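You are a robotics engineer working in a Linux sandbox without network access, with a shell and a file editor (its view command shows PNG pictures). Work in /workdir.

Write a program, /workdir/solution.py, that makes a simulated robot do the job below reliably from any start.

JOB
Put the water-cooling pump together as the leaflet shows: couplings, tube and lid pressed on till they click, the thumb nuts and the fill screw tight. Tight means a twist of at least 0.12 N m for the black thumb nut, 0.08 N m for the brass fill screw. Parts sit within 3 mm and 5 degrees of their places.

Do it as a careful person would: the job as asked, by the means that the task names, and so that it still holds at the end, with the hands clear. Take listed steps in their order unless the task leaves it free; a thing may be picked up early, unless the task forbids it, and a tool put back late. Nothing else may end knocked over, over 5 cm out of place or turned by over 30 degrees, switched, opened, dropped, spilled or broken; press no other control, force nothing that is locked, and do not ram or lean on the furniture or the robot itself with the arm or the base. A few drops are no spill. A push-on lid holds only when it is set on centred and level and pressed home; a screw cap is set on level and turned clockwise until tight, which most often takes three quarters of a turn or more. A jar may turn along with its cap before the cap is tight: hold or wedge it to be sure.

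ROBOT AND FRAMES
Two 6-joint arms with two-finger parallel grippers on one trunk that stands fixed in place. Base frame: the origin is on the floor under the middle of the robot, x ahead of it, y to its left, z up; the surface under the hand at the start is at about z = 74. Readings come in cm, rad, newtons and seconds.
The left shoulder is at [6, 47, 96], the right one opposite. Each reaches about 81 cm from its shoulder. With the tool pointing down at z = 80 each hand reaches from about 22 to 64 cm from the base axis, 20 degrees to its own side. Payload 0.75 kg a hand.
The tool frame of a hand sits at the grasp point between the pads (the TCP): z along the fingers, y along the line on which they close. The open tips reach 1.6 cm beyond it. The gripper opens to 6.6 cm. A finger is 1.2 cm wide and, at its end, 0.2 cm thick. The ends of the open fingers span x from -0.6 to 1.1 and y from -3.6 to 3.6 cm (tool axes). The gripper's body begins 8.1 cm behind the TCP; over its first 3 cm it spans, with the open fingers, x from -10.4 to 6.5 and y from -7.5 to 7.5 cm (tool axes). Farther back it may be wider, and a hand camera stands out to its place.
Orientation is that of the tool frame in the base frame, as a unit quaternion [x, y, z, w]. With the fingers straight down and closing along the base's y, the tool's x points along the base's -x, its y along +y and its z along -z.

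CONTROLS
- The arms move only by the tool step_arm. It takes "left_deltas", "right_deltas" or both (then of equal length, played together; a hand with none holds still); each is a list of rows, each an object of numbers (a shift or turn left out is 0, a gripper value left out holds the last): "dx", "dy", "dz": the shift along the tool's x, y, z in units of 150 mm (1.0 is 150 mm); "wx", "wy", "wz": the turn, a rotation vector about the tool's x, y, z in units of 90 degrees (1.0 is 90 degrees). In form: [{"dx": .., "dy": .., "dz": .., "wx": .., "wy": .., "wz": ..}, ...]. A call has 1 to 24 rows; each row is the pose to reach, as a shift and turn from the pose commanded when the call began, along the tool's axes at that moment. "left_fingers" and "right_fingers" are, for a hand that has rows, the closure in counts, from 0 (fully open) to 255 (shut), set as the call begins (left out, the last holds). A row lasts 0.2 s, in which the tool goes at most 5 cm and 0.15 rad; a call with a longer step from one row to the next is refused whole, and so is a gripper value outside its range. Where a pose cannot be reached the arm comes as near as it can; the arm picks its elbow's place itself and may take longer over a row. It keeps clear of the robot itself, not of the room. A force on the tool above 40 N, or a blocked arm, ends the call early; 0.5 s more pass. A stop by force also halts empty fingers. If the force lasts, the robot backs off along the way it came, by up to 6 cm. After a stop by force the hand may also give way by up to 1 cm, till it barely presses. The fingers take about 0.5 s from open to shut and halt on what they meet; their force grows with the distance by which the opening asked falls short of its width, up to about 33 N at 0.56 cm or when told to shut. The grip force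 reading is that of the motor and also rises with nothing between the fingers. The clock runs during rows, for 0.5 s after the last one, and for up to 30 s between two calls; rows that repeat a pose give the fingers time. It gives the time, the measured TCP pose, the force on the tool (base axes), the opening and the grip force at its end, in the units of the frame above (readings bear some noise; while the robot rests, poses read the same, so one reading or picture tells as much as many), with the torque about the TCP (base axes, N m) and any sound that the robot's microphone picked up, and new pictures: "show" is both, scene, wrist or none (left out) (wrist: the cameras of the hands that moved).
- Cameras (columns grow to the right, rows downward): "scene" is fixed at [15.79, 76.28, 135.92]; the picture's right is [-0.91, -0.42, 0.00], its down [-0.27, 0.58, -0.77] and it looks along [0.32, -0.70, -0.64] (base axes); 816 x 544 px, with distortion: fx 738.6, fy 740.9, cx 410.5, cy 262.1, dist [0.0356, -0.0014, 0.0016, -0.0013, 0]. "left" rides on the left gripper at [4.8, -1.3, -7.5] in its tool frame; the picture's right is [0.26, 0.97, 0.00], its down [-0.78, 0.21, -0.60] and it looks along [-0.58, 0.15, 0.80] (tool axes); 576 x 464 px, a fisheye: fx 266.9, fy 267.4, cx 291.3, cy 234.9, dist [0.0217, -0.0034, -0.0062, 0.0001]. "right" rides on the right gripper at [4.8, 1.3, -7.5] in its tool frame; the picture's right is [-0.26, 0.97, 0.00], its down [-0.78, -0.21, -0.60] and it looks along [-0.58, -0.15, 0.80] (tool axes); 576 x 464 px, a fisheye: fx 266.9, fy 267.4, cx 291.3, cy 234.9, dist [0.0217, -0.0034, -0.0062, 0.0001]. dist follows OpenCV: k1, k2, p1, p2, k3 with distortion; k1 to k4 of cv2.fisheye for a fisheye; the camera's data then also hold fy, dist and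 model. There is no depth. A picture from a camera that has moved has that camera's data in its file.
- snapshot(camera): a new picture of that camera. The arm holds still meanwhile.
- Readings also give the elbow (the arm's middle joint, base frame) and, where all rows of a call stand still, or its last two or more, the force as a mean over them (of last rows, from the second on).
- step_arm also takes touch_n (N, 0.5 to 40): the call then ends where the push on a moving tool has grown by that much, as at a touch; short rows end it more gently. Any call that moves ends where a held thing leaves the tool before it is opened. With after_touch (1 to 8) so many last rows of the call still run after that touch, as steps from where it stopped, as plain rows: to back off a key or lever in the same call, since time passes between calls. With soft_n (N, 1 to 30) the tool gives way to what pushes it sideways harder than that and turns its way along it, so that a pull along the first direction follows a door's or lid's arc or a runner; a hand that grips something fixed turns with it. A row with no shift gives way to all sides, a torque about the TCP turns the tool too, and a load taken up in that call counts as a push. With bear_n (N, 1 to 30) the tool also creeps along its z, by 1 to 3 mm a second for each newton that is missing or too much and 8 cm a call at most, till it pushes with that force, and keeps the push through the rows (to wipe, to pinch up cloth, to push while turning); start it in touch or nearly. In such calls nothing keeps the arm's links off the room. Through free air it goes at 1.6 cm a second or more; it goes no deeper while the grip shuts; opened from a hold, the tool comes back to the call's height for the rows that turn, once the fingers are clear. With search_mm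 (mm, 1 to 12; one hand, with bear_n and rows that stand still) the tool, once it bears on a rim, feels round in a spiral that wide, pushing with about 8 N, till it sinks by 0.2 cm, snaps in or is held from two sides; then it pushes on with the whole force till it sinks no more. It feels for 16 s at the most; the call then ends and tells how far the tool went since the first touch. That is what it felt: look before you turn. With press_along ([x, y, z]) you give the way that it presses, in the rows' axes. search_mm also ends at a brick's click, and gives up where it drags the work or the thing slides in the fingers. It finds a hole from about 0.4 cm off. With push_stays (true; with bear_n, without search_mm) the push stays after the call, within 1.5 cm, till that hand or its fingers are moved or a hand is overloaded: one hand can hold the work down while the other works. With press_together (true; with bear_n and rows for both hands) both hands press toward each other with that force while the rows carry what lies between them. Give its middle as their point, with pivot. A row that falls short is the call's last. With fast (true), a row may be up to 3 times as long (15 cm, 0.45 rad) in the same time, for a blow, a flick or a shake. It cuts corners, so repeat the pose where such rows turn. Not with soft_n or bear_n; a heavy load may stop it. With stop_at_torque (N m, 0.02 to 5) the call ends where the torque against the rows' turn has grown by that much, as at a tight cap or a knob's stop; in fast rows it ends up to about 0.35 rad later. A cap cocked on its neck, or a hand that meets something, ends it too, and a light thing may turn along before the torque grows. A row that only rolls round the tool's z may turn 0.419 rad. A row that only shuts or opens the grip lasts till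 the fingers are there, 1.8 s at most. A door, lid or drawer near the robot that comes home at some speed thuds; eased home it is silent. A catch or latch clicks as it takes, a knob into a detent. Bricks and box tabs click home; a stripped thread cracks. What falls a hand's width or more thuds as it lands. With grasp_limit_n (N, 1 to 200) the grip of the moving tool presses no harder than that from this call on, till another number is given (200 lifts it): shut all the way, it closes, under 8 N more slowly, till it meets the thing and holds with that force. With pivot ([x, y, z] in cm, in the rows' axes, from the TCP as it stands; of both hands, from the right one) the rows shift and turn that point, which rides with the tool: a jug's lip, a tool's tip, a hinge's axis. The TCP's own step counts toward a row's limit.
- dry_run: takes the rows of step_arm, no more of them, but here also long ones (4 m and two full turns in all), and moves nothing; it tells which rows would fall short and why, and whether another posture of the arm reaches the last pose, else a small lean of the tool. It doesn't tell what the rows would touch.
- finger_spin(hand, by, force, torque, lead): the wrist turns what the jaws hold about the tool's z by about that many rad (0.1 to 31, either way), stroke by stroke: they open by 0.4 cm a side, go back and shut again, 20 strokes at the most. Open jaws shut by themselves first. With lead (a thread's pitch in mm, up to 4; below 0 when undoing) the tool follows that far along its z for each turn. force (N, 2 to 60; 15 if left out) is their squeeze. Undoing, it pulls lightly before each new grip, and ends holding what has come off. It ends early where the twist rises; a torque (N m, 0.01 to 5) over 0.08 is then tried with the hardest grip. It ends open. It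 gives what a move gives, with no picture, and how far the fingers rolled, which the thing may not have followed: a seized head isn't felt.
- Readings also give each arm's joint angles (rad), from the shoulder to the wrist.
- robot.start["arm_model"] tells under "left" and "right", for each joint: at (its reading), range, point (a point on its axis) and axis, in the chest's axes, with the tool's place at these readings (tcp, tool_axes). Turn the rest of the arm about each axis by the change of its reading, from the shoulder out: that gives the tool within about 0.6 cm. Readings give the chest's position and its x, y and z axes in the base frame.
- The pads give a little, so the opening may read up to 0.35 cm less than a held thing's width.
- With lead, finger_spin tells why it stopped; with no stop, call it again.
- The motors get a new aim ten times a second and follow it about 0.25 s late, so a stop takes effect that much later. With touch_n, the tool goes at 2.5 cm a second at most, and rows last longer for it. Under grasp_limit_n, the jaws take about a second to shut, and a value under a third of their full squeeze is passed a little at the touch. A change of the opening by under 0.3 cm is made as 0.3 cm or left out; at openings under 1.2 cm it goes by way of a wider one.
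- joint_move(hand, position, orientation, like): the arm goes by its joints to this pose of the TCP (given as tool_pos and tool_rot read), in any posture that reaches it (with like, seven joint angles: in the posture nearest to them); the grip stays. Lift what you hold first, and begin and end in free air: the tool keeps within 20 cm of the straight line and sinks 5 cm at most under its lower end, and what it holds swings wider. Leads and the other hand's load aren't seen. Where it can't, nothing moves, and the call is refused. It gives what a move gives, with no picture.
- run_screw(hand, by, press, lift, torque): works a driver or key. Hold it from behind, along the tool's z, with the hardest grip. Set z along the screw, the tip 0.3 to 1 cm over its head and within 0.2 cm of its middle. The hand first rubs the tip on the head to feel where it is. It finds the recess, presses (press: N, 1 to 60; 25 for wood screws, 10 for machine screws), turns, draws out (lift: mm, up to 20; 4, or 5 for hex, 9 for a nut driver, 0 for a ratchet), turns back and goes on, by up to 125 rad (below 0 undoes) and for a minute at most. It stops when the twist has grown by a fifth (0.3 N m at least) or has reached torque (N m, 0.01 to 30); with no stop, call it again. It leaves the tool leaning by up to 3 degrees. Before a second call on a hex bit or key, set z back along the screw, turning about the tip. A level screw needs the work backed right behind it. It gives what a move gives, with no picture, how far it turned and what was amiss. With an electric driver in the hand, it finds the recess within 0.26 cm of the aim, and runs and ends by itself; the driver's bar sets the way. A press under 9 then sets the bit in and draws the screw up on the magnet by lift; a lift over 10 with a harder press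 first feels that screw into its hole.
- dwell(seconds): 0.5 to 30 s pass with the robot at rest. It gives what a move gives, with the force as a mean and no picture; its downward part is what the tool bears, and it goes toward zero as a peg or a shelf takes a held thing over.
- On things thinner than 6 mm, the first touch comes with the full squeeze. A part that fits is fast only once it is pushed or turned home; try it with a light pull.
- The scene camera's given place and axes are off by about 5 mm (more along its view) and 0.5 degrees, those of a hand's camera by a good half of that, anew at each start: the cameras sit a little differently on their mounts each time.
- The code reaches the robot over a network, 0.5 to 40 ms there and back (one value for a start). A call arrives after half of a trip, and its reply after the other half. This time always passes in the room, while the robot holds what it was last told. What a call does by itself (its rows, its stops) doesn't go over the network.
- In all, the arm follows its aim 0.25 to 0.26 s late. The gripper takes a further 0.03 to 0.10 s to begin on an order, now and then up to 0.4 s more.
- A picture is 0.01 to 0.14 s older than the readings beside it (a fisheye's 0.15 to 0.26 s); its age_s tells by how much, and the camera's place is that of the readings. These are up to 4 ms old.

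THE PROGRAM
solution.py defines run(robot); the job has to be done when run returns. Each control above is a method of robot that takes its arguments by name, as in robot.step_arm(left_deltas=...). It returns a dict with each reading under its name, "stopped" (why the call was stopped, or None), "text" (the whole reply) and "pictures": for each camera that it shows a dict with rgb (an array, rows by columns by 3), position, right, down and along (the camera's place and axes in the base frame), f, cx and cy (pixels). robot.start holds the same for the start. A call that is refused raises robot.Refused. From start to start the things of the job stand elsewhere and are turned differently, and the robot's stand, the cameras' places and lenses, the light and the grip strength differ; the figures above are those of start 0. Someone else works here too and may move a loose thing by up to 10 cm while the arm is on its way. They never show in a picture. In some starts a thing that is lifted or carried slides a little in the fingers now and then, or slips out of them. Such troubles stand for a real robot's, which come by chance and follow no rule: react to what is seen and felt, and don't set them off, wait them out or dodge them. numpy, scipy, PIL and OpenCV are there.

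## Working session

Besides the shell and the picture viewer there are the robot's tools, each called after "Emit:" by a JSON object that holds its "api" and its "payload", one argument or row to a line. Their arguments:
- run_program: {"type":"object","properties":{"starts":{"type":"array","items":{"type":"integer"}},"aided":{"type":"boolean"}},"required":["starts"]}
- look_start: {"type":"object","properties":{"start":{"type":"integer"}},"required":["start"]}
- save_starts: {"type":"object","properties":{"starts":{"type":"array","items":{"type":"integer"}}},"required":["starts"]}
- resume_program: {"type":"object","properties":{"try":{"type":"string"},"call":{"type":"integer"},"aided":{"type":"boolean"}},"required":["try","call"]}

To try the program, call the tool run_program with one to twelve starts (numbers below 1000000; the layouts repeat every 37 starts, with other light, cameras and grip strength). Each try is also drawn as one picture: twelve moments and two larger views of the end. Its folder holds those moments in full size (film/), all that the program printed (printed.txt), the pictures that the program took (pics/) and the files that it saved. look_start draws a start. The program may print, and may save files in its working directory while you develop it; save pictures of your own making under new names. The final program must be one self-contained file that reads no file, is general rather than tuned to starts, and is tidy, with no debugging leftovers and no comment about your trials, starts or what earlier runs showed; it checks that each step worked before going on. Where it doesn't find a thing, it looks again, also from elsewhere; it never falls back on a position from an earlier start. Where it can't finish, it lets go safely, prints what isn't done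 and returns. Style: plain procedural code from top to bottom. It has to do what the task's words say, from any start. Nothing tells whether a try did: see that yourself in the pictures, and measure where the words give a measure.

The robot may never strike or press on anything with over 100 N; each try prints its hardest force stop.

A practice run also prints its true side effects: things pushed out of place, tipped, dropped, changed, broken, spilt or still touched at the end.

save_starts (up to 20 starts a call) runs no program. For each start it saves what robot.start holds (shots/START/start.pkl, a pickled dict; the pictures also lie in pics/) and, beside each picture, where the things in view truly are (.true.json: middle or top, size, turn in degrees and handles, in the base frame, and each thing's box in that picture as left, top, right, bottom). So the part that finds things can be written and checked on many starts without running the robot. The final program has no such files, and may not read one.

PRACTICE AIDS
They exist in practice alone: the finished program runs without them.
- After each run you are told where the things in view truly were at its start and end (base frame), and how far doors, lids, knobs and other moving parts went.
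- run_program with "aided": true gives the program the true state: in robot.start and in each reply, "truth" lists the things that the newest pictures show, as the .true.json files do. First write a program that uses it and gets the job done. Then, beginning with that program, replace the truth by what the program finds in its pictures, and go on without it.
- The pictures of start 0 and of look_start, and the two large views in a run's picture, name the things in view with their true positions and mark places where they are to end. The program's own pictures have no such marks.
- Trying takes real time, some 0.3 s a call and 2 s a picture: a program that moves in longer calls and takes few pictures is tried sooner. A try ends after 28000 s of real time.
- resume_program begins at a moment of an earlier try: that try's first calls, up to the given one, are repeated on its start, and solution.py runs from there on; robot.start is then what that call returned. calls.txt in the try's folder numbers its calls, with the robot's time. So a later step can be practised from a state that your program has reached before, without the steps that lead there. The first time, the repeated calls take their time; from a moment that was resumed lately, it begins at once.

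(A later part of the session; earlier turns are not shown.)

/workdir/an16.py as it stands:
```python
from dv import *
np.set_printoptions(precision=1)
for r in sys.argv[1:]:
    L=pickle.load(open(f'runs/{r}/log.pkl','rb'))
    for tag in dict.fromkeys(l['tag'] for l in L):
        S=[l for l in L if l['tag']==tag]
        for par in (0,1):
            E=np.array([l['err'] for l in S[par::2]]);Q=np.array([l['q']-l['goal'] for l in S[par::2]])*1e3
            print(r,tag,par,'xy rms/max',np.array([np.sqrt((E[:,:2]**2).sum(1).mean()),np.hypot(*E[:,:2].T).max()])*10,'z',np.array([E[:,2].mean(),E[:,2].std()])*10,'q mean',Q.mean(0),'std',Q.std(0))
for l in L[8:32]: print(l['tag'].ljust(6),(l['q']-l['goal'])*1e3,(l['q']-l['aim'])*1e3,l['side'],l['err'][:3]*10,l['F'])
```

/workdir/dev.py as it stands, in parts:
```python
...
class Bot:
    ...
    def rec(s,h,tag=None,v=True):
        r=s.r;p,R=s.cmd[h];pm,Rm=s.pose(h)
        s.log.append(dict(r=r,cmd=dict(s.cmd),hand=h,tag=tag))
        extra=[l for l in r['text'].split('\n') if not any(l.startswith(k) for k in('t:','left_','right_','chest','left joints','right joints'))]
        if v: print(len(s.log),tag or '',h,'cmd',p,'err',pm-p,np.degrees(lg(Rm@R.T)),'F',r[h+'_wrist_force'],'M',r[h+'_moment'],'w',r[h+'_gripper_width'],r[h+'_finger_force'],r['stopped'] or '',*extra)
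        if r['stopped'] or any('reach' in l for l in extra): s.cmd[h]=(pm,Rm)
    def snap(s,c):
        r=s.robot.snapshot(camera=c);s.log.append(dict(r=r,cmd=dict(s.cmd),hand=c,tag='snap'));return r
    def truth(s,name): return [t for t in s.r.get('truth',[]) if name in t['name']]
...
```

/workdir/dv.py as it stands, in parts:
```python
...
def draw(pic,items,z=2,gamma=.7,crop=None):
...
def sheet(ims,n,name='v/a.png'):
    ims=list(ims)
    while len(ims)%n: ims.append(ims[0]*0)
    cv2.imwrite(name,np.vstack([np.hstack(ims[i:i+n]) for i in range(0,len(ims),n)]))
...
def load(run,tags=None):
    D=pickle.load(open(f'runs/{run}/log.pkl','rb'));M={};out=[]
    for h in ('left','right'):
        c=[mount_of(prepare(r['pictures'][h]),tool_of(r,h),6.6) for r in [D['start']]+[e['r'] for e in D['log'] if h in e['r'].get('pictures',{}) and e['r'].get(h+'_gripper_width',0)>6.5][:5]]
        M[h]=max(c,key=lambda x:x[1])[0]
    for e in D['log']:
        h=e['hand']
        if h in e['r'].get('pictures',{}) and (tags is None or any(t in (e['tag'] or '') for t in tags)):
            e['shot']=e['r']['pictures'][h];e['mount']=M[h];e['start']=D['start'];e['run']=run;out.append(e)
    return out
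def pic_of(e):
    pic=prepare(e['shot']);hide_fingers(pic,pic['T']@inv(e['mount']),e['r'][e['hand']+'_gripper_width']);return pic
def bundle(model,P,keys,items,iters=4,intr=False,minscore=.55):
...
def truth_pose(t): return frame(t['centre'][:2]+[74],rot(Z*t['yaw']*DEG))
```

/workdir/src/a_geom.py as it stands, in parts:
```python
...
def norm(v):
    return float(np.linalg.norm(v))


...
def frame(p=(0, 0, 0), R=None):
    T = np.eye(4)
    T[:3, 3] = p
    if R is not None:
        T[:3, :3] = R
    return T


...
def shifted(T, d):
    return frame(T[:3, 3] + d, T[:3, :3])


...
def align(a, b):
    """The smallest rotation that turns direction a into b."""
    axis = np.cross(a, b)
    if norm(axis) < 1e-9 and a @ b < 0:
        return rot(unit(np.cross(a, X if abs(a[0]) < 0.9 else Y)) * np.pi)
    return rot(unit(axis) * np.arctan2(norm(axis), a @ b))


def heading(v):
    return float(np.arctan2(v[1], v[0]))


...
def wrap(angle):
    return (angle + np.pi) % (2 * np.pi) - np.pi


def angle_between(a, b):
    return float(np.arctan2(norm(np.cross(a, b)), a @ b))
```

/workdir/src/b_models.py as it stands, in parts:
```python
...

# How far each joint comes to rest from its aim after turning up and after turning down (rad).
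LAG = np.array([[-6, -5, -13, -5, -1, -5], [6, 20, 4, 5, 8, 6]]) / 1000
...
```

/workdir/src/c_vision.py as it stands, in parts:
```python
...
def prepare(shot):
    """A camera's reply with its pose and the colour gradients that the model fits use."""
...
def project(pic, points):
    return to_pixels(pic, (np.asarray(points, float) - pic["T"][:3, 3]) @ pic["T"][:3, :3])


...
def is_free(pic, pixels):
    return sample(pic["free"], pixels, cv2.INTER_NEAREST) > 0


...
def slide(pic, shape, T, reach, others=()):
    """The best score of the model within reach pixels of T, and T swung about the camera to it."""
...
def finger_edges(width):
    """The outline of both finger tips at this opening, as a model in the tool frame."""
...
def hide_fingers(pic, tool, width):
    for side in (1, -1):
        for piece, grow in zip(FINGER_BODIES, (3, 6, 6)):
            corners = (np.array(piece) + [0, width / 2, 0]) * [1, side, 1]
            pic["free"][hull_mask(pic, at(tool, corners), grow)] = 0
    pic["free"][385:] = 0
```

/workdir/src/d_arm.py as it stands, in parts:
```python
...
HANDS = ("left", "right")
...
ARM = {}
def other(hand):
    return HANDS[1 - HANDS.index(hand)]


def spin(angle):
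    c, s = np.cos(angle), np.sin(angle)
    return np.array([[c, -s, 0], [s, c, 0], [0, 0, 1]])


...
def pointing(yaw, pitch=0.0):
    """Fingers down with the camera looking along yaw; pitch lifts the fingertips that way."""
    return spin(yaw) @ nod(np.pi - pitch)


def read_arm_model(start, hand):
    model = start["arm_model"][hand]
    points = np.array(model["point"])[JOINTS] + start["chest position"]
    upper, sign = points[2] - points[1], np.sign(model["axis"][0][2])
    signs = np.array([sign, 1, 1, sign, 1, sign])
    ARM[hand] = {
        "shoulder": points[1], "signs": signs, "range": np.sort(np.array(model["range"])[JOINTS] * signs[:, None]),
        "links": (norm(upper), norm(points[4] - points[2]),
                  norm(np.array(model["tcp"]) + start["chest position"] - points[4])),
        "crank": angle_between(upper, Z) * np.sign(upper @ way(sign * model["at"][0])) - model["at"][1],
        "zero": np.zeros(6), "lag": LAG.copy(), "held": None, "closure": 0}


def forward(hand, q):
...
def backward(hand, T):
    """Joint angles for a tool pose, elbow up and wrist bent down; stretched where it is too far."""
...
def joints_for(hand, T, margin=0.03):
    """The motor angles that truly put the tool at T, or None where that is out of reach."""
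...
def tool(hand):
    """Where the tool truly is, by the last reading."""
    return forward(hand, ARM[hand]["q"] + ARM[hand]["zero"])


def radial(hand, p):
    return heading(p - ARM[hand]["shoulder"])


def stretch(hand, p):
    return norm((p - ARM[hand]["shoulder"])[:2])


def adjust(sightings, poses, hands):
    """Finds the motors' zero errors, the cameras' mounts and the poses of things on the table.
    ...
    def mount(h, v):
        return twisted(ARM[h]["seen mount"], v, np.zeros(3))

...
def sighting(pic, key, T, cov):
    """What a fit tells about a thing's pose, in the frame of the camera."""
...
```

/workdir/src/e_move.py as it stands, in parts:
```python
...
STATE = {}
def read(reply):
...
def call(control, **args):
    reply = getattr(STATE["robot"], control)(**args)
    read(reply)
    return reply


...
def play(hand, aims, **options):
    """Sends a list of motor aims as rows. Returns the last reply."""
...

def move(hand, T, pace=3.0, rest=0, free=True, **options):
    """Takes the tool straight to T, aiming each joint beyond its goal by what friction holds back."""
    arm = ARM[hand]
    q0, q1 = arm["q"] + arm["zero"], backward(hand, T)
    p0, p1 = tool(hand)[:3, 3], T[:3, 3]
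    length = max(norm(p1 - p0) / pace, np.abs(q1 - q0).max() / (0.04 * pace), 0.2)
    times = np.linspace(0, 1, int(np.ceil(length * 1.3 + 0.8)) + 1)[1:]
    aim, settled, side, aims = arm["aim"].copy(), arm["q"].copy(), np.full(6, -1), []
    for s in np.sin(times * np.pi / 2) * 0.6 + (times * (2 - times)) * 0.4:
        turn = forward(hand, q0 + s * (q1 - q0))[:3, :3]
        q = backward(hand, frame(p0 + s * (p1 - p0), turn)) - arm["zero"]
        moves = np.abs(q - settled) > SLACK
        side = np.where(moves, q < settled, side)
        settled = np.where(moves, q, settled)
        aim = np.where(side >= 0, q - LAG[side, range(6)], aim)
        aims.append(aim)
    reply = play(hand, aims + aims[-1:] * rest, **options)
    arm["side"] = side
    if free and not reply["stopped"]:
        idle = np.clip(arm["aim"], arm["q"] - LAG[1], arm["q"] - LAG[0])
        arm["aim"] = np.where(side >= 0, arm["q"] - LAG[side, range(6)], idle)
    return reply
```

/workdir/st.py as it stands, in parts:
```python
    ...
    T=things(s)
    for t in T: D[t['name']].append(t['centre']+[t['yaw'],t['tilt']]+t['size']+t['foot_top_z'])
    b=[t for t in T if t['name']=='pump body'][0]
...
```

View /workdir/v/a.png

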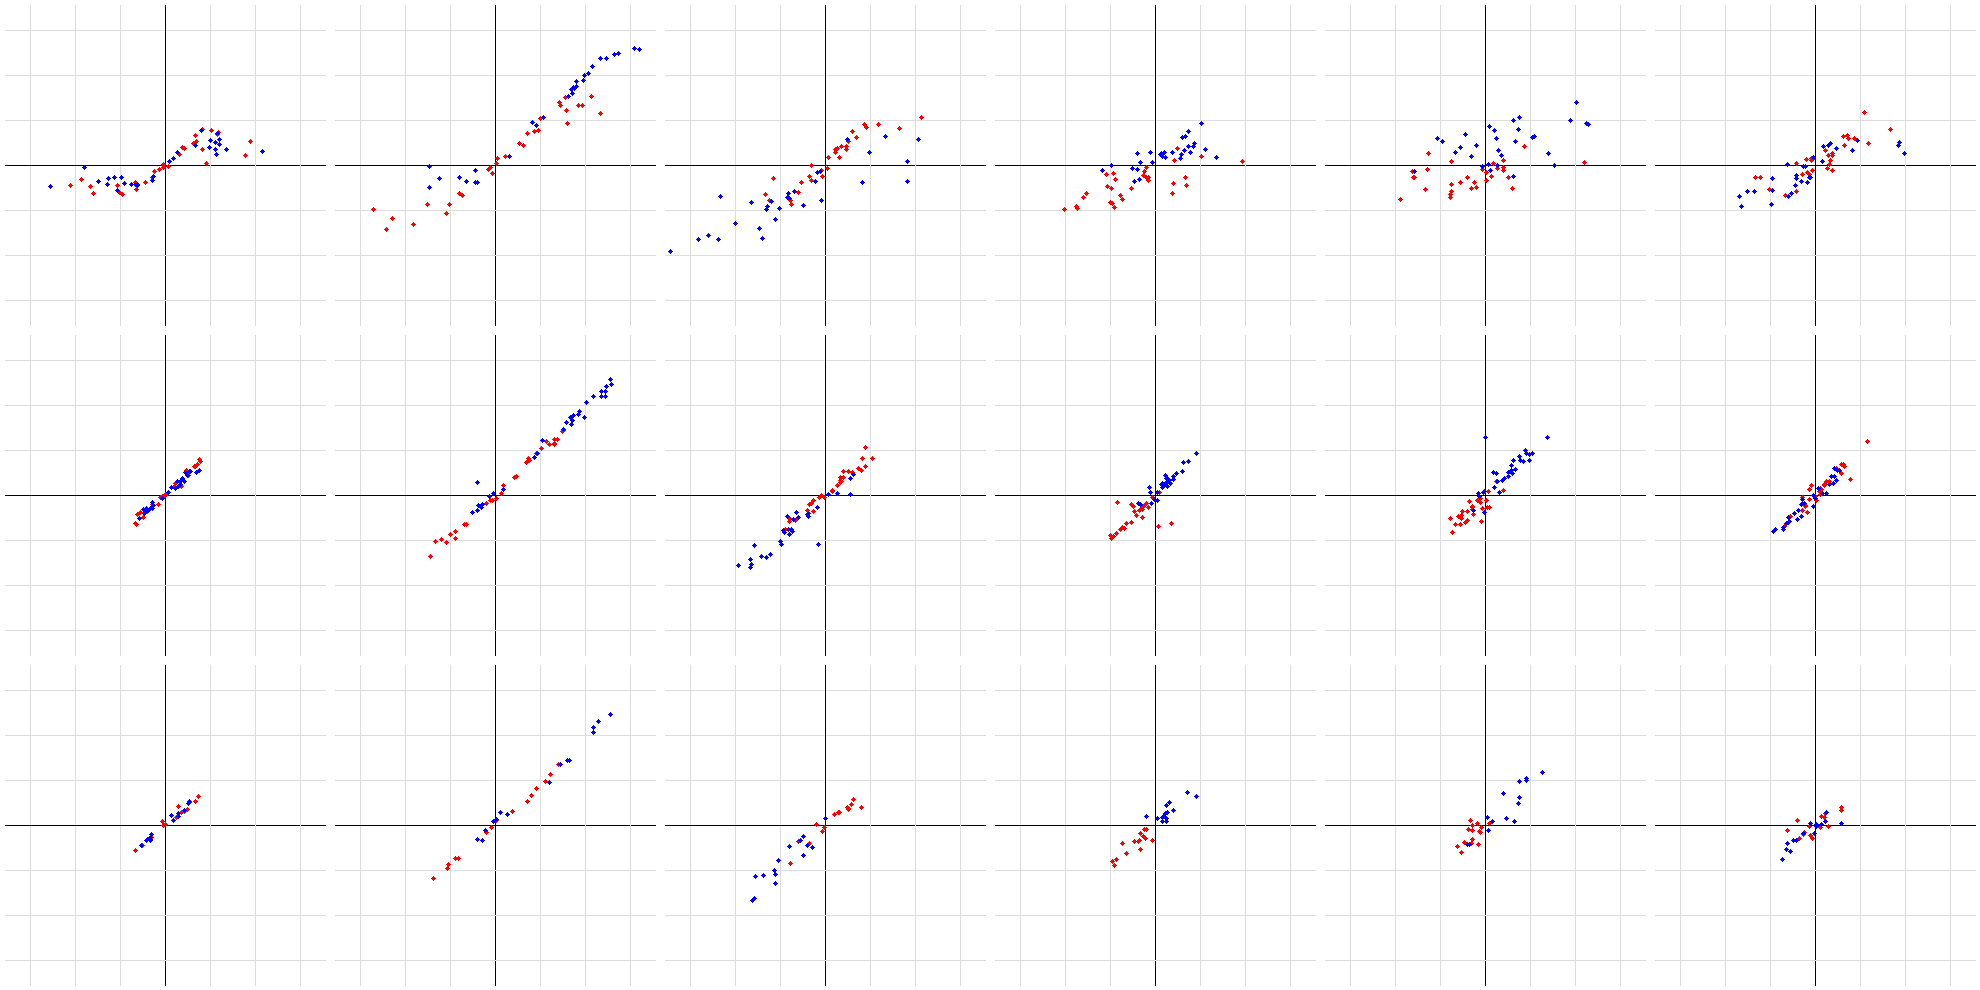

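```bash
cd /workdir && python3 - <<'E'
s=open('src/e_move.py').read()
i=s.index('def move(')
s=s[:i]+'''def move(hand, T, pace=3.0, free=True, **options):
    """Takes the tool straight to T, aiming each joint beyond its goal by what friction holds back."""
    arm = ARM[hand]
    q0, q1 = arm["q"] + arm["zero"], backward(hand, T)
    p0, p1 = tool(hand)[:3, 3], T[:3, 3]
    length = max(norm(p1 - p0) / pace, np.abs(q1 - q0).max() / (0.04 * pace), 0.1)
    times = np.linspace(0, 1, int(np.ceil(length * 1.4 + 0.8)) + 1)[1:]
    settled, side, aims = arm["q"].copy(), np.zeros(6), []
    for s in 0.6 * np.sin(times * np.pi / 2) + 0.4 * times * (2 - times):
        turn = forward(hand, q0 + s * (q1 - q0))[:3, :3]
        q = backward(hand, frame(p0 + s * (p1 - p0), turn)) - arm["zero"]
        moves = np.abs(q - settled) > SLACK
        side, settled = np.where(moves, np.sign(q - settled), side), np.where(moves, q, settled)
        aims.append(q - SAG + side * FRICTION)
    reply = play(hand, aims + [aims[-1], q - SAG if free else aims[-1]], **options)
    arm["side"] = side
    if free and not reply["stopped"]:
        arm["aim"] += np.clip(arm["q"] - q, -0.02, 0.02) * np.where(side, 0.5, 0.2)
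    return reply
'''
open('src/e_move.py','w').write(s)
s=open('src/b_models.py').read()
i=s.index('# How far each joint')
s=s[:i]+'''# Per joint (rad): the sag under gravity, the lag from friction, and errors too small to correct.
SAG = np.array([0, 7.5, -4.5, 0, 3, 0]) / 1000
FRICTION = np.array([5.5, 12, 8.5, 4, 4, 4.5]) / 1000
SLACK = np.array([0.8, 1.2, 1.8, 2, 2, 4]) / 1000
'''
open('src/b_models.py','w').write(s)
s=open('src/d_arm.py').read()
s=s.replace('"lag": LAG.copy(), ','')
open('src/d_arm.py','w').write(s)
E
cat > solution.py <<'E'
import sys; sys.path.insert(0,'/workdir')
from dv import *
def run(robot):
    STATE['robot']=robot
    for h in HANDS: read_arm_model(robot.start,h)
    read(robot.start)
    for h in HANDS: ARM[h]['aim']=ARM[h]['q'].copy()
    rng=np.random.default_rng(1);L=[]
    def rec(h,T,tag):
        a=ARM[h];L.append(dict(h=h,tag=tag,q=a['q'].copy(),aim=a['aim'].copy(),goal=backward(h,T),side=a['side'],err=gap(T,tool(h)),F=a['force']))
    for h in HANDS:
        s=1 if h=='left' else -1
        move(other(h),frame((30,-45*s,100),pointing(0)))
        for k in range(8):
            while 1:
                p=np.array([rng.uniform(25,48),s*rng.uniform(0,20),88]);T=frame(p,pointing(radial(h,p)+rng.uniform(-1.5,1.5)))
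                if joints_for(h,T) is not None and joints_for(h,shifted(T,5*Z)) is not None: break
            move(h,shifted(T,5*Z));rec(h,shifted(T,5*Z),'far')
            move(h,shifted(T,2*Z),1.0);rec(h,shifted(T,2*Z),'down1')
            for j in range(2):
                move(h,shifted(T,2*Z),1.0);rec(h,shifted(T,2*Z),'corr%d'%j)
            call('dwell',seconds=1);rec(h,shifted(T,2*Z),'dwell')
            for j in range(3):
                move(h,shifted(T,(1.5-j*.5)*Z),.5);rec(h,shifted(T,(1.5-j*.5)*Z),'step%d'%j)
    pickle.dump(L,open('log.pkl','wb'))
E
sed -i 's/for par in (0,1)/for par in (0,)/; s/S\[par::2\]/S/g' an16.py
```

```text
(no output)
```

Emit:
{"api": "run_program", "payload": {
  "starts": [7],
  "aided": true
}}

```text
start 7: the program ran to its end; ended at 240 s after 131 calls; force stops 0; side effects: none; picture: runs/009_start7/film.png
truly, at the start (base frame, cm): pump body middle [38.3, 10.3, 77.4], turned 89.0 degrees; orange impeller middle [49.9, 17.0, 75.1], turned -111.0 degrees; red seal ring middle [30.0, 24.7, 75.5], turned -101.0 degrees; white pump top middle [46.2, 29.2, 75.6], turned -127.0 degrees; blue strainer middle [37.2, -2.6, 76.8], turned -43.0 degrees; black thumb nut middle [44.6, -4.9, 74.7], turned -29.0 degrees; black thumb nut middle [24.0, -20.9, 74.7], turned -111.0 degrees; black thumb nut middle [28.2, -22.2, 74.7], turned -148.0 degrees; black thumb nut middle [25.1, 5.6, 74.7], turned 46.0 degrees; chrome hose coupling middle [46.4, -10.1, 74.9], turned -79.0 degrees; chrome hose coupling middle [49.8, 9.0, 74.9], turned 176.0 degrees; clear reservoir tube middle [25.2, -12.3, 76.3], turned 167.0 degrees; black reservoir lid middle [28.3, -28.5, 75.0], turned -119.0 degrees; brass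 fill screw middle [44.5, -17.4, 75.0], turned -13.0 degrees; fitting holder middle [36.6, -18.0, 74.7], turned -90.0 degrees; seal holder middle [30.0, 24.7, 74.9], turned -101.0 degrees
truly, at the end (base frame, cm): pump body middle [38.3, 10.3, 77.4], turned 89.0 degrees; orange impeller middle [49.9, 17.0, 75.1], turned -111.0 degrees; red seal ring middle [30.0, 24.7, 75.5], turned -101.0 degrees; white pump top middle [46.2, 29.2, 75.6], turned -127.0 degrees; blue strainer middle [37.2, -2.6, 76.8], turned -43.0 degrees; black thumb nut middle [44.6, -4.9, 74.7], turned -29.0 degrees; black thumb nut middle [24.0, -20.9, 74.7], turned -111.0 degrees; black thumb nut middle [28.2, -22.2, 74.7], turned -148.0 degrees; black thumb nut middle [25.1, 5.6, 74.7], turned 46.0 degrees; chrome hose coupling middle [46.4, -10.1, 74.9], turned -79.0 degrees; chrome hose coupling middle [49.8, 9.0, 74.9], turned 176.0 degrees; clear reservoir tube middle [25.2, -12.3, 76.3], turned 167.0 degrees; black reservoir lid middle [28.3, -28.5, 75.0], turned -119.0 degrees; brass fill screw middle [44.5, -17.4, 75.0], turned -13.0 degrees; fitting holder middle [36.6, -18.0, 74.7], turned -90.0 degrees; seal holder middle [30.0, 24.7, 74.9], turned -101.0 degrees
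```

```bash
cd /workdir && OPENBLAS_NUM_THREADS=1 python3 an16.py 009_start7 | head -24
```

```text
009_start7 far 0 xy rms/max [1.5 2.7] z [0.2 2.3] q mean [-0.1  3.2 -7.8 -0.4  3.8  0.6] std [ 1.5 18.  28.2  4.6 14.8  3. ]
009_start7 down1 0 xy rms/max [1.5 3.5] z [-0.3  1.4] q mean [-0.2  2.2 -3.3  0.4  1.7 -0.5] std [ 1.4  7.1 10.3  4.   3.6  2.5]
009_start7 corr0 0 xy rms/max [1.1 2.1] z [-0.8  1.4] q mean [ 0.   2.2 -1.3 -0.5  1.  -0.8] std [1.4 3.2 5.7 2.1 3.5 2.3]
009_start7 corr1 0 xy rms/max [0.9 1.8] z [-0.6  0.8] q mean [-0.1  1.4 -0.5 -0.7 -0.7 -0.1] std [0.8 2.2 3.6 2.6 4.8 1.8]
009_start7 dwell 0 xy rms/max [0.9 1.7] z [-0.5  0.8] q mean [-0.1  1.2 -0.6 -0.6 -0.7 -0.2] std [0.7 2.  3.2 2.6 4.6 1.8]
009_start7 step0 0 xy rms/max [1.5 2.9] z [0.2 1.1] q mean [ 0.6 -1.2  1.3  0.7  0.4  0.3] std [0.9 1.9 4.3 2.6 3.3 2.1]
009_start7 step1 0 xy rms/max [1.  2.1] z [0.4 1. ] q mean [ 0.4 -0.9  0.1 -0.7  0.5  0.6] std [0.6 2.1 3.3 1.9 4.2 1.8]
009_start7 step2 0 xy rms/max [1.  1.6] z [0.1 1.1] q mean [-0.1 -0.6  0.9  0.1 -2.2  0.2] std [0.9 2.8 3.1 1.8 2.4 1.5]
far    [   1.1   68.5 -114.1   -3.3   57.1    3.2] [   0.5   66.  -108.6   -2.7   50.1    1.6] [-1.  1. -1.  0.  1. -1.] [ 1.9 -2.  -6.1] [ 11.2 -11.3  -0.3]
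down1  [ -1.8  25.3 -39.4   0.5  12.2   2.8] [ -0.9  22.8 -33.9   0.3   9.1   2.2] [-1. -1.  1.  1. -1.  0.] [ 1.7 -3.1 -2.8] [ 6.9 -7.7 -0.9]
corr0  [  3.1   7.2 -20.3  -2.8   8.1   0.4] [  1.5  11.1 -14.8  -2.2   7.1   0.3] [ 1. -1.  1.  0. -1.  0.] [ 2.1 -0.4  1.9] [-10.4  10.   -3.7]
corr1  [ -1.3   5.5 -11.3  -3.    9.1  -1.4] [ -0.7  10.3 -10.1  -1.5   7.5  -1.1] [-1. -1.  1.  1. -1.  0.] [-1.  -1.   0.2] [-9.3  8.6 -4.2]
dwell  [-1.4  4.1 -9.6 -2.5  6.9 -1.4] [-0.7  8.9 -8.5 -1.   5.3 -1.1] [-1. -1.  1.  1. -1.  0.] [-0.8 -1.1  0.5] [-3.8  2.1 -1.7]
step0  [ 0.5  0.1 -6.5  5.5  1.7 -2. ] [ 0.2  7.5 -7.7  2.7  3.9 -1.6] [ 1. -1.  1.  1. -1.  0.] [1.6 0.3 1.9] [-12.   10.8  -4.3]
step1  [ 0.2  2.9  0.5 -0.5 -1.4 -2.4] [ 0.2  9.8 -4.3 -0.3  2.3 -1.9] [ 0.  0.  1. -1. -1.  0.] [ 0.   0.  -1.8] [-8.6  8.8 -3.3]
step2  [ 0.5  3.5 -3.7 -0.8 -4.2 -2.1] [ 0.4  9.2 -6.3 -0.7  0.9 -1.7] [ 0. -1.  1.  0. -1.  0.] [ 1.  -0.9 -0.9] [ 15.6 -16.    2.3]
far    [ -1.4 -10.5   8.7  -2.7  -1.8  -0.9] [-0.7  2.2 -0.1 -2.1  2.1 -0.4] [-1. -1.  1.  0. -1. -1.] [-1.8 -0.   3.1] [-10.5  10.4  -3. ]
down1  [ 0.8 -1.9 -4.9 -0.9  4.1 -1.2] [ 0.4  6.5 -7.  -0.4  5.1 -0.9] [ 1.  1.  1.  1. -1.  0.] [ 0.5 -0.1  2.5] [ 0.8 -1.8 -0.4]
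corr0  [ 1.2 -0.9  7.4 -2.8 -1.2 -2.4] [ 0.6  7.  -0.8 -2.2  2.4 -1.9] [-1.  1.  1.  0. -1.  0.] [-1.   1.2 -1.7] [-6.2  6.6 -3.3]
corr1  [-0.9 -1.9  6.6 -1.8 -5.6 -2.1] [-0.5  5.9 -1.2 -0.9 -1.4 -1.7] [-1.  0. -1.  1.  0.  0.] [-0.9 -0.3 -0.9] [-7.2  7.1 -2.3]
dwell  [-0.9 -1.5  4.8 -1.8 -4.2 -2.1] [-0.5  6.4 -3.  -0.9 -0.1 -1.7] [-1.  0. -1.  1.  0.  0.] [-0.8 -0.4 -0.6] [-5.9  5.1 -3.2]
step0  [ 1.9 -2.9  0.6 -1.8  1.4  0.7] [ 1.   6.  -4.2 -1.4  3.7  0.6] [ 1.  1.  1.  0. -1.  0.] [0.3 0.7 1.4] [-7.9  8.9 -1.9]
step1  [-0.3 -1.5 -0.9 -1.7 -7.4  0.4] [-0.1  6.8 -5.  -1.4 -0.7  0.4] [-1.  1.  1.  0. -1.  0.] [ 0.9 -1.6  1.1] [ 7.4 -7.8  0.8]
step2  [-0.3 -1.8  2.  -1.8 -1.1  0.5] [-0.2  6.6 -3.5 -1.4  2.4  0.4] [ 0.  1.  1.  0. -1.  0.] [-0.5 -0.2  0.4] [-10.4  11.   -2.6]
```

```bash
cd /workdir
ls shots/7/pics; cat > an19.py <<'E'
from dv import *
E=pickle.load(open('E.pkl','rb'));print(type(E),len(E),E[0].keys())
best=[]
for i,e in enumerate(E):
    r=e['shot']['rgb'].astype(int);m=(r.min(2)>120)&(r.max(2)-r.min(2)<25);best.append((m.sum(),i))
best.sort(reverse=True);print(best[:12])
sheet([cv2.resize((255*(E[i]['shot']['rgb'][...,::-1]/255.)**.8).astype(np.uint8),None,fx=1.5,fy=1.5,interpolation=cv2.INTER_CUBIC) for _,i in best[:16:4]],2)
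E
OPENBLAS_NUM_THREADS=1 python3 an19.py
```

```text
000_left.json
000_left.png
000_left.true.json
000_right.json
000_right.png
000_right.true.json
000_scene.json
000_scene.png
000_scene.true.json
<class 'list'> 384 dict_keys(['r', 'cmd', 'hand', 'tag', 'shot', 'mount', 'start', 'run'])
[(np.int64(83161), 336), (np.int64(73901), 60), (np.int64(73212), 242), (np.int64(72612), 200), (np.int64(72544), 102), (np.int64(70925), 249), (np.int64(69180), 13), (np.int64(68595), 156), (np.int64(68377), 158), (np.int64(67933), 46), (np.int64(67510), 313), (np.int64(67323), 19)]
```

View /workdir/v/a.png

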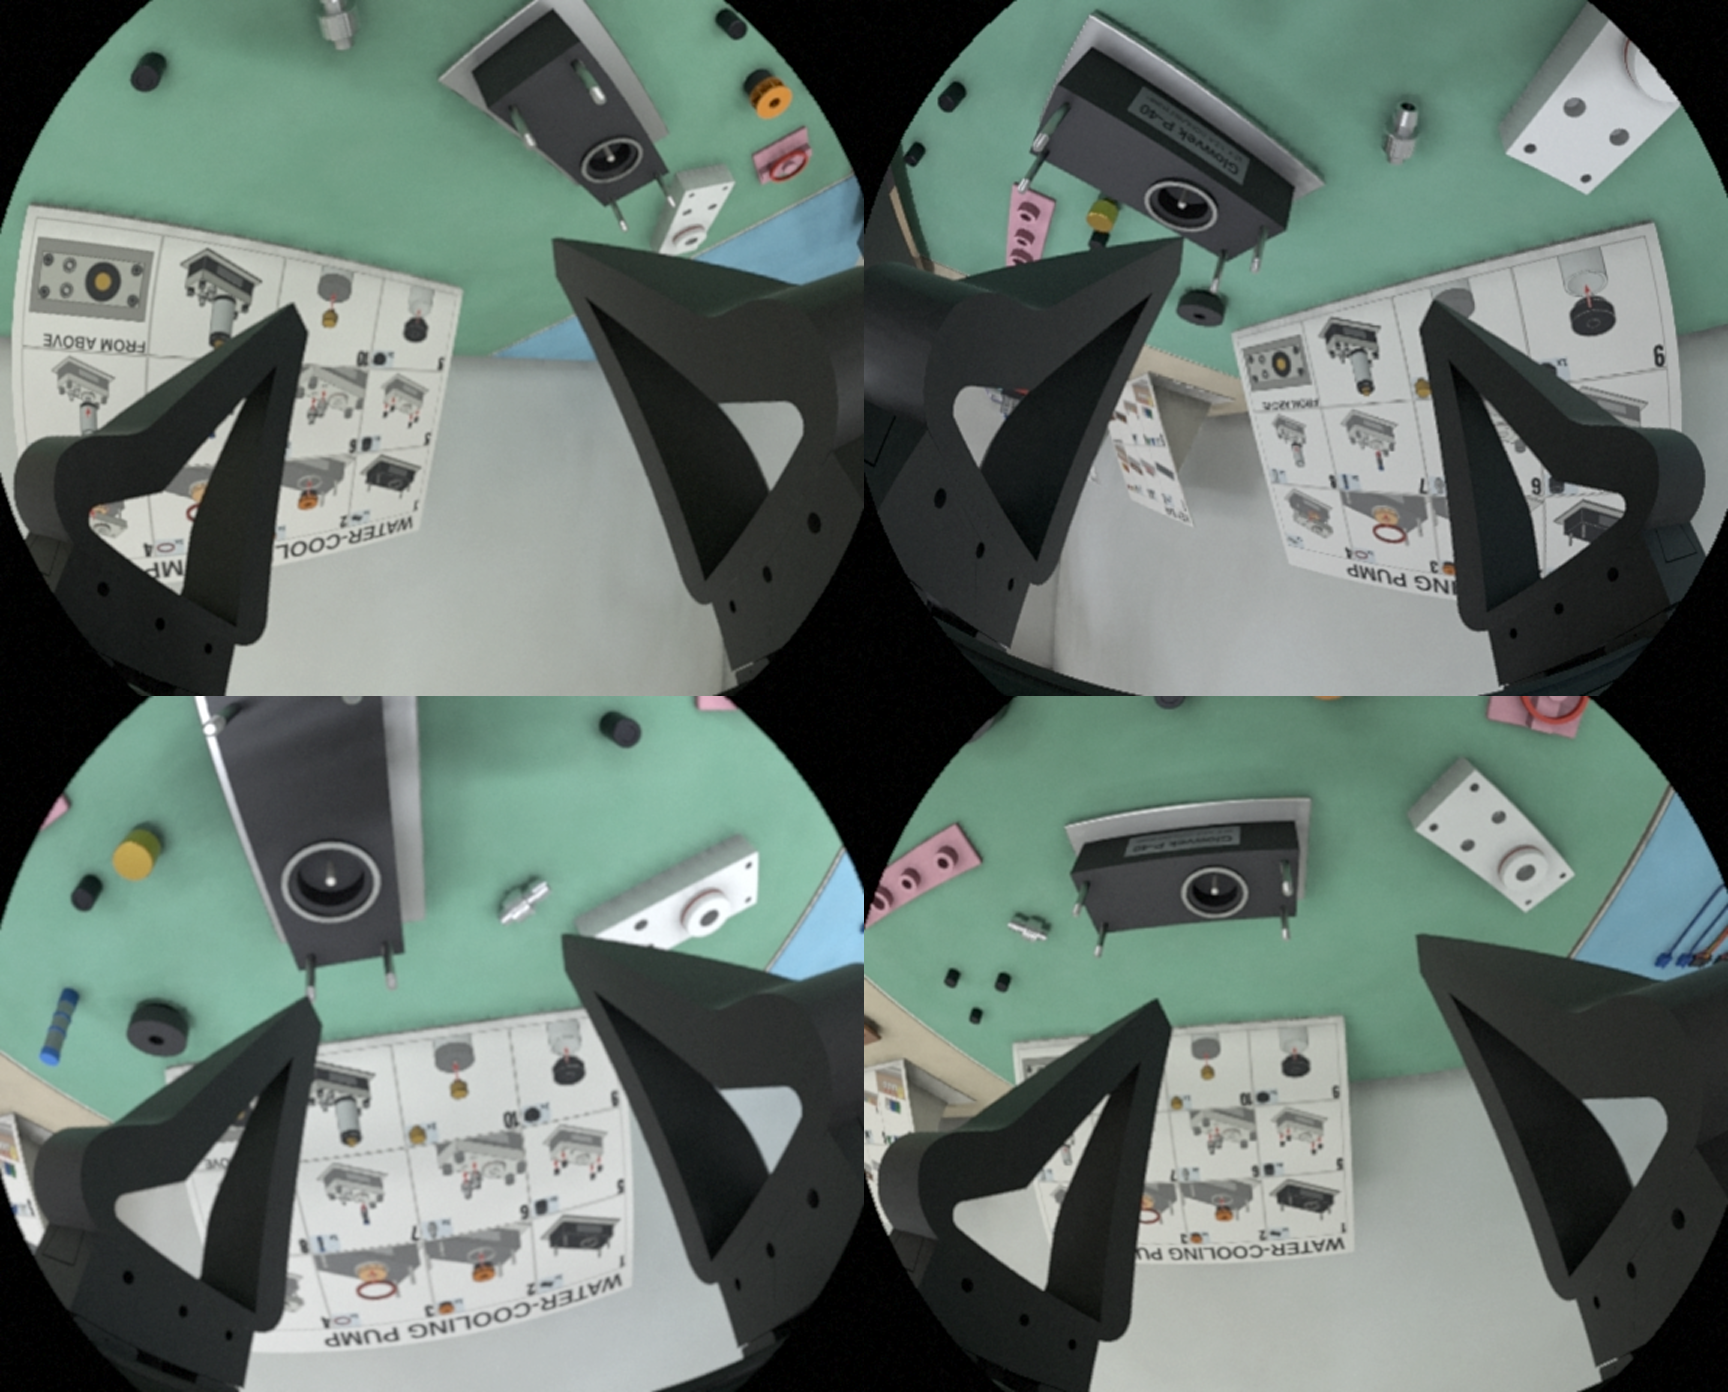

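```bash
cd /workdir && cat > src/f_see.py <<'E'

# ---------------------------------------------------------------- the things on the table

TABLE = 74.0
THINGS = {}
MOUNTED = {}
SIGHTINGS = []


def kind(name):
    return name.rstrip("0123456789 ")


def raised(shape, offset):
    return [{**s, "low": s["low"] + offset, "high": s["high"] + offset} if "low" in s else
            {**s, "xy": s["xy"] + offset[:2], "z": (s["z"][0] + offset[2], s["z"][1] + offset[2])} for s in shape]


def shape_of(name):
    """A thing's solids; the body's include every part that is mounted on it."""
    parts = MOUNTED.items() if name == "body" else ()
    return SHAPES[kind(name)] + [s for part, seat in parts for s in raised(SHAPES[kind(part)], seat)]


def bounds(shape):
    """Middle and radius of a ball around a shape."""
    low = np.min([s["low"] if "low" in s else np.r_[s["xy"] - s["r"], s["z"][0]] for s in shape], 0)
    high = np.max([s["high"] if "low" in s else np.r_[s["xy"] + s["r"], s["z"][1]] for s in shape], 0)
    return (low + high) / 2, norm(high - low) / 2


def middle(name, T=None):
    return at(THINGS[name] if T is None else T, bounds(shape_of(name))[0])


def around(T, centre, sideways, height, tilt, turn):
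    return T, centre, np.diag([sideways, sideways, height, tilt, tilt, turn]) ** 2


def neighbours(pic, name, T):
    """The other things that overlap this one in the picture."""
    eye, near = pic["T"][:3, 3], []

    def cone(thing, pose):
        ray = middle(thing, pose) - eye
        return ray, np.arcsin(min(1.0, bounds(shape_of(thing))[1] / norm(ray)))

    ray, size = cone(name, T)
    for thing, pose in THINGS.items():
        other_ray, other_size = cone(thing, pose)
        if thing != name and angle_between(ray, other_ray) < size + other_size:
            near.append((shape_of(thing), pose))
    return near


def look(hand):
    """A picture from the hand's camera, placed by the calibrated arm, with the fingers blanked."""
    arm = ARM[hand]
    pic = prepare(call("snapshot", camera=hand)["pictures"][hand])
    pic.update(hand=hand, q=arm["q"], T=tool(hand) @ arm["mount"])
    hide_fingers(pic, tool(hand), arm["width"])
    if arm["held"]:
        THINGS[arm["held"]] = tool(hand) @ arm["grip"]
    return pic


def find_mount(hand, shot):
    """Where the camera sits on the hand, from the open fingertips in its picture."""
    pic, T, model = prepare(shot), forward(hand, ARM[hand]["q"]), finger_edges(ARM[hand]["width"])
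    prior = around(T, pic["T"][:3, 3], 0.25, 0.25, 0.005, 0.005)
    T, score, _, _ = fit(pic, model, slide(pic, model, T, 20)[1], prior, reaches=(8, 4, 2))
    return score, inv(T) @ pic["T"]


def refit(pic, name, T, spread, reach=0):
    """Pose, score, edge count and covariance of a thing that is about at T."""
    shape, near = shape_of(name), neighbours(pic, name, T)
    prior = around(T, middle(name, T), *spread)
    if reach:
        T = slide(pic, shape, T, reach, near)[1]
    return fit(pic, shape, T, prior, near)
E
cat > ex.py <<'E'
from dv import *
import os
PICS=[];N=[0];TRUTH={}
_call=call
def call(control,**a):
    r=_call(control,**a);N[0]+=1;STATE['t']=r.get('t',STATE.get('t'));STATE['r']=r
    if r.get('truth'): TRUTH['now']=r['truth']
    extra=[l for l in r['text'].split('\n') if l and not l.startswith(('t:','left_','right_','chest','left joints','right joints','truth'))]
    if control!='snapshot' and (extra or r['stopped']): print('   >',N[0],control,r['stopped'],[x[:200] for x in extra])
    return r
import dv;dv.call=call
KIND={'pump body':'body','orange impeller':'impeller','red seal ring':'ring','white pump top':'top','blue strainer':'strainer','black thumb nut':'nut','chrome hose coupling':'coupling','clear reservoir tube':'tube','black reservoir lid':'lid','brass fill screw':'screw','fitting holder':'fitting holder','seal holder':'seal holder'}
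def from_truth(L):
    out={}
    for t in L:
        k=KIND.get(t['name'])
        if not k: continue
        n=k
        if k in('nut','coupling'): n=f"{k} {1+sum(kind(x)==k for x in out)}"
        if t['tilt']<45: T=frame(t['centre'][:2]+[75.33 if k=='ring' else 74],spin(t['yaw']*DEG))
        else:
            R=align(Z,way((t['yaw']+(90 if k=='tube' else 0))*DEG));T=frame(t['centre']-R@bounds(SHAPES[k])[0],R)
        out[n]=T
    return out
def rel(kinds):
    L=TRUTH['now'];b=[t for t in L if t['name']=='pump body']
    if b: TRUTH['b']=b[0]
    B=truth_pose(TRUTH['b'])
    for t in L:
        if KIND.get(t['name']) in kinds:
            p=at(inv(B),t['centre'])
            if norm(p[:2])<10: print('   truth',t['name'],p[:2],np.array(t['foot_top_z'])-74,'tilt',t['tilt'],'size',t['size'],'dyaw',t['yaw']-TRUTH['b']['yaw'],'body',TRUTH['b']['centre'],TRUTH['b']['yaw'])
def keep(pic,names,label,crop=300):
    im=draw(pic,[(shape_of(n),THINGS[n]) for n in names],z=1.5,crop=None)
    im=im[:480,110:750].copy();cv2.putText(im,label,(5,15),0,.5,(0,255,255),1)
    cv2.imwrite(f'k{len(PICS):02d}.jpg',im);PICS.append(label)
def checkpoint(name):
    print('CHECKPOINT',name,N[0],STATE['t'])
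    os.makedirs('/workdir/ck',exist_ok=True)
    pickle.dump((ARM,THINGS,MOUNTED,SIGHTINGS,N,TRUTH),open(f"/workdir/ck/{STATE['t']:.1f}_{forward('left',ARM['left']['q'])[0,3]:.2f}.pkl",'wb'))
def begin(robot):
    STATE['robot']=robot;STATE['t']=robot.start['t']
    if robot.start['t']>0:
        f=f"/workdir/ck/{robot.start['t']:.1f}_{robot.start['left_tool_pos'][0]:.2f}.pkl"
        for a,b in zip((ARM,THINGS,MOUNTED,SIGHTINGS,N,TRUTH),pickle.load(open(f,'rb'))):
            a.clear();a.update(b) if isinstance(a,dict) else a.extend(b)
        return False
    for h in HANDS: read_arm_model(robot.start,h)
    read(robot.start)
    for h in HANDS:
        ARM[h]['aim']=ARM[h]['q']-SAG;s,M=find_mount(h,robot.start['pictures'][h]);ARM[h]['mount']=ARM[h]['seen mount']=M;print(h,'mount',s)
    THINGS.update(from_truth(robot.start['truth']));TRUTH['now']=robot.start['truth'];TRUTH['b']=[t for t in TRUTH['now'] if 'body' in t['name']][0]
    return True
def calibrate(h):
    c=THINGS['body'][:3,3];pics=[];move(other(h),frame((28,-45 if h=='left' else 45,102),pointing(0)))
    for yaw,pitch,z in((0,0,94),(70,0,91),(-70,0,91),(-30,25,92),(30,25,92),(0,-15,91)):
        a=radial(h,c)+yaw*DEG
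        for back in np.arange(0,30,2.):
            T=frame(np.r_[(c-way(a)*(3+pitch*.25)-way(radial(h,c))*back)[:2],z],pointing(a,pitch*DEG))
            if joints_for(h,T,.08) is not None: break
        move(h,T);pics.append(look(h))
    for it in range(2):
        S=[s for s in SIGHTINGS if s[0]!=h]
        for pic in pics:
            pic['T']=forward(h,pic['q']+ARM[h]['zero'])@ARM[h]['mount']
            for n in('body','top','fitting holder','seal holder','impeller','lid'):
                if n not in THINGS or not is_free(pic,project(pic,middle(n))[None])[0]: continue
                T,s,k,cov=refit(pic,n,THINGS[n],(2,1,.06,.08),45 if it==0 else 9)
                if s>.6 and k>25: S.append(sighting(pic,n,T,cov))
        THINGS.update(adjust(S,THINGS,[x for x in HANDS if any(s[0]==x for s in S)]));print(len(S),'zero',ARM[h]['zero']/DEG)
    SIGHTINGS[:]=S
def closure(w): return int(np.clip((6.6-w)/6.6*255*.99,0,255))
def grip(h,w,**o):
    return play(h,[ARM[h]['aim']]*3,**{h+'_fingers':closure(w) if w else 255},**o)
def settle(h,T,tol=.06,tries=4,pace=1.):
    for i in range(tries):
        move(h,T,pace);e=gap(T,tool(h))
        if norm(e[:2])<tol and abs(e[2])<2*tol: break
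    return i+1,e[:3]*10
def travel(h,T,z=None):
    z=z or max(87,T[2,3]);T0=tool(h)
    if T0[2,3]<z-.5: move(h,shifted(T0,(z-T0[2,3])*Z),2)
    move(h,shifted(T,(z-T[2,3])*Z))
    if T[2,3]<z-.1: move(h,T,2)
def pick(h,n,tip,yaw,w,force,xoff=0.,local=(0,0)):
    a=ARM[h]
    def goal(): R=pointing(yaw);return frame(at(THINGS[n],(*local,tip+1.6))-R[:,0]*xoff,R)
    top=bounds(shape_of(n))[0][2]*2
    travel(h,shifted(goal(),(top-tip+2.5)*Z));grip(h,w)
    pic=look(h);T,s,k,_=refit(pic,n,THINGS[n],(.5,.05,.01,.1),20);print(n,'before grasp',round(s,2),k,gap(THINGS[n],T));THINGS[n]=T;keep(pic,[n],'pre '+n)
    print(' settle',settle(h,shifted(goal(),(top-tip+.4)*Z),.1,2),settle(h,goal(),.1 if n!='ring' else .03,3))
    G=inv(tool(h))@THINGS[n];r=grip(h,0,grasp_limit_n=force);print(' width',a['width'],r[h+'_finger_force'],'grip',G[:3,3])
    G[1,3]-=at(G,(*local,0))[1];a['held'],a['grip']=n,G
    move(h,shifted(tool(h),4*Z),1.5);inhand(h,look(h))
def inhand(h,pic):
    a=ARM[h];n=a['held'];T,s,k,_=refit(pic,n,THINGS[n],(.15,.05,.03,.03),6)
    d=inv(tool(h))@T;print(' in hand',round(s,2),k,d[:3,3],'d',gap(a['grip'],d),'w',a['width'])
    if s>.5: a['grip']=d;THINGS[n]=T
    keep(pic,[n,'body'],'held '+n)
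def seat_tool(h,seat,yaw):
    a=ARM[h];B=THINGS['body'];G=a['grip']
    if a['held']=='top': R=B[:3,:3]@G[:3,:3].T
    else: R=pointing(yaw);R=align(R@G[:3,2],Z)@R
    return frame(at(B,seat)-R@G[:3,3],R)
def hover(h,seat,yaw,above):
    travel(h,shifted(seat_tool(h,seat,yaw),(above+1.2)*Z),max(88,seat_tool(h,seat,yaw)[2,3]+above+2));pic=look(h)
    T,s,k,_=refit(pic,'body',THINGS['body'],(.4,.1,.006,.03),9);print(' pump',round(s,2),k,gap(THINGS['body'],T))
    if s>.5: THINGS['body']=T
    inhand(h,pic)
def where(h): return at(inv(THINGS['body']),(tool(h)@ARM[h]['grip'])[:3,3])
def lower(h,seat,yaw,zs,off=(0,0,0)):
    print(' settle',settle(h,shifted(seat_tool(h,seat,yaw),zs[0]*Z+off)))
    for z in zs[1:]:
        move(h,shifted(seat_tool(h,seat,yaw),z*Z+off),.4,free=False);print('  aim',z,'at',where(h)-seat,'F',ARM[h]['force'],'w',ARM[h]['width'])
def let_go(h,w,up=4):
    a=ARM[h];n=a['held'];THINGS[n]=tool(h)@a['grip'];play(h,[a['q']-SAG]);grip(h,w);a['held']=None
    move(h,shifted(tool(h),up*Z),1);pic=look(h);keep(pic,[n,'body'],'let go '+n);rel([kind(n)]);return pic
def mount(n,seat): MOUNTED[n]=np.array(seat,float);THINGS.pop(n)
def near_yaw(h,p,yaws): return min(yaws,key=lambda y:abs(wrap(y-radial(h,p))))
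E
cat > sh.py <<'E'
import sys,glob,cv2,numpy as np
fs=sorted(glob.glob(f'runs/{sys.argv[1]}/k*.jpg'));idx=eval(sys.argv[2]) if len(sys.argv)>2 else range(len(fs))
ims=[cv2.imread(fs[i]) for i in idx];n=3
while len(ims)%n: ims.append(ims[0]*0)
cv2.imwrite('v/a.png',np.vstack([np.hstack(ims[i:i+n]) for i in range(0,len(ims),n)]))
E
cat > solution.py <<'E'
import sys; sys.path.insert(0,'/workdir')
from ex import *
def run(robot):
    h='left'
    if begin(robot):
        calibrate(h);checkpoint('cal')
    by=heading(THINGS['body'][:3,0]);cy=near_yaw(h,THINGS['body'][:3,3],[by,by+np.pi])
    n='impeller';pick(h,n,1.75,radial(h,THINGS[n][:3,3]),5,10,.35)
    seat=np.array([-1.8,0,2.85]);hover(h,seat,cy,1.7);lower(h,seat,cy,[1.9,1.3,.7,.1]);let_go(h,4.2);mount(n,(-1.8,0,2));checkpoint(n)
    n='ring';y=heading(THINGS['seal holder'][:3,1]);pick(h,n,-.05,near_yaw(h,THINGS[n][:3,3],[y,y+np.pi]),6.2,2,.35)
    seat=np.array([-1.8,0,4.05]);hover(h,seat,cy,.6);lower(h,seat,cy,[.7,.4,.1,-.1]);let_go(h,5.6);mount(n,seat);checkpoint(n)
    n='top';y=heading(THINGS[n][:3,0]);ys=[y,y+np.pi];k=int(np.argmin([max(abs(wrap(y+j*np.pi-radial(h,THINGS[n][:3,3]))),abs(wrap(by+j*np.pi-radial(h,THINGS['body'][:3,3])))) for j in(0,1)]))
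    pick(h,n,.5,ys[k],6.6,30,0,(-.2,0))
    seat=np.array([0,0,4.05]);hover(h,seat,cy,3);lower(h,seat,cy,[3.1,2.6,2,1,.5,0,-.3]);let_go(h,6.6,6);mount(n,seat);checkpoint(n)
    n=min([x for x in THINGS if kind(x)=='nut'],key=lambda x:stretch(h,THINGS[x][:3,3]));pick(h,n,.3,radial(h,THINGS[n][:3,3]),3,15)
    xy=min(STUDS,key=lambda s:stretch(h,at(THINGS['body'],(*s,0))));seat=np.array([*xy,6.24]);cy=radial(h,THINGS['body'][:3,3])
    hover(h,seat,cy,.7);lower(h,seat,cy,[.95,.6,.3,0]);checkpoint('nut down');look(h);rel(['nut'])
    for i in range(3):
        r=call('finger_spin',hand=h,by=12,force=15,torque=.15,lead=.7);print(where(h)-seat,ARM[h]['width'],r[h+'_moment'],ARM[h]['q']);keep(look(h),[n,'body'],'spun');rel(['nut'])
    ARM[h]['aim']=ARM[h]['q'].copy();let_go(h,3)
E
```

```text
(no output)
```

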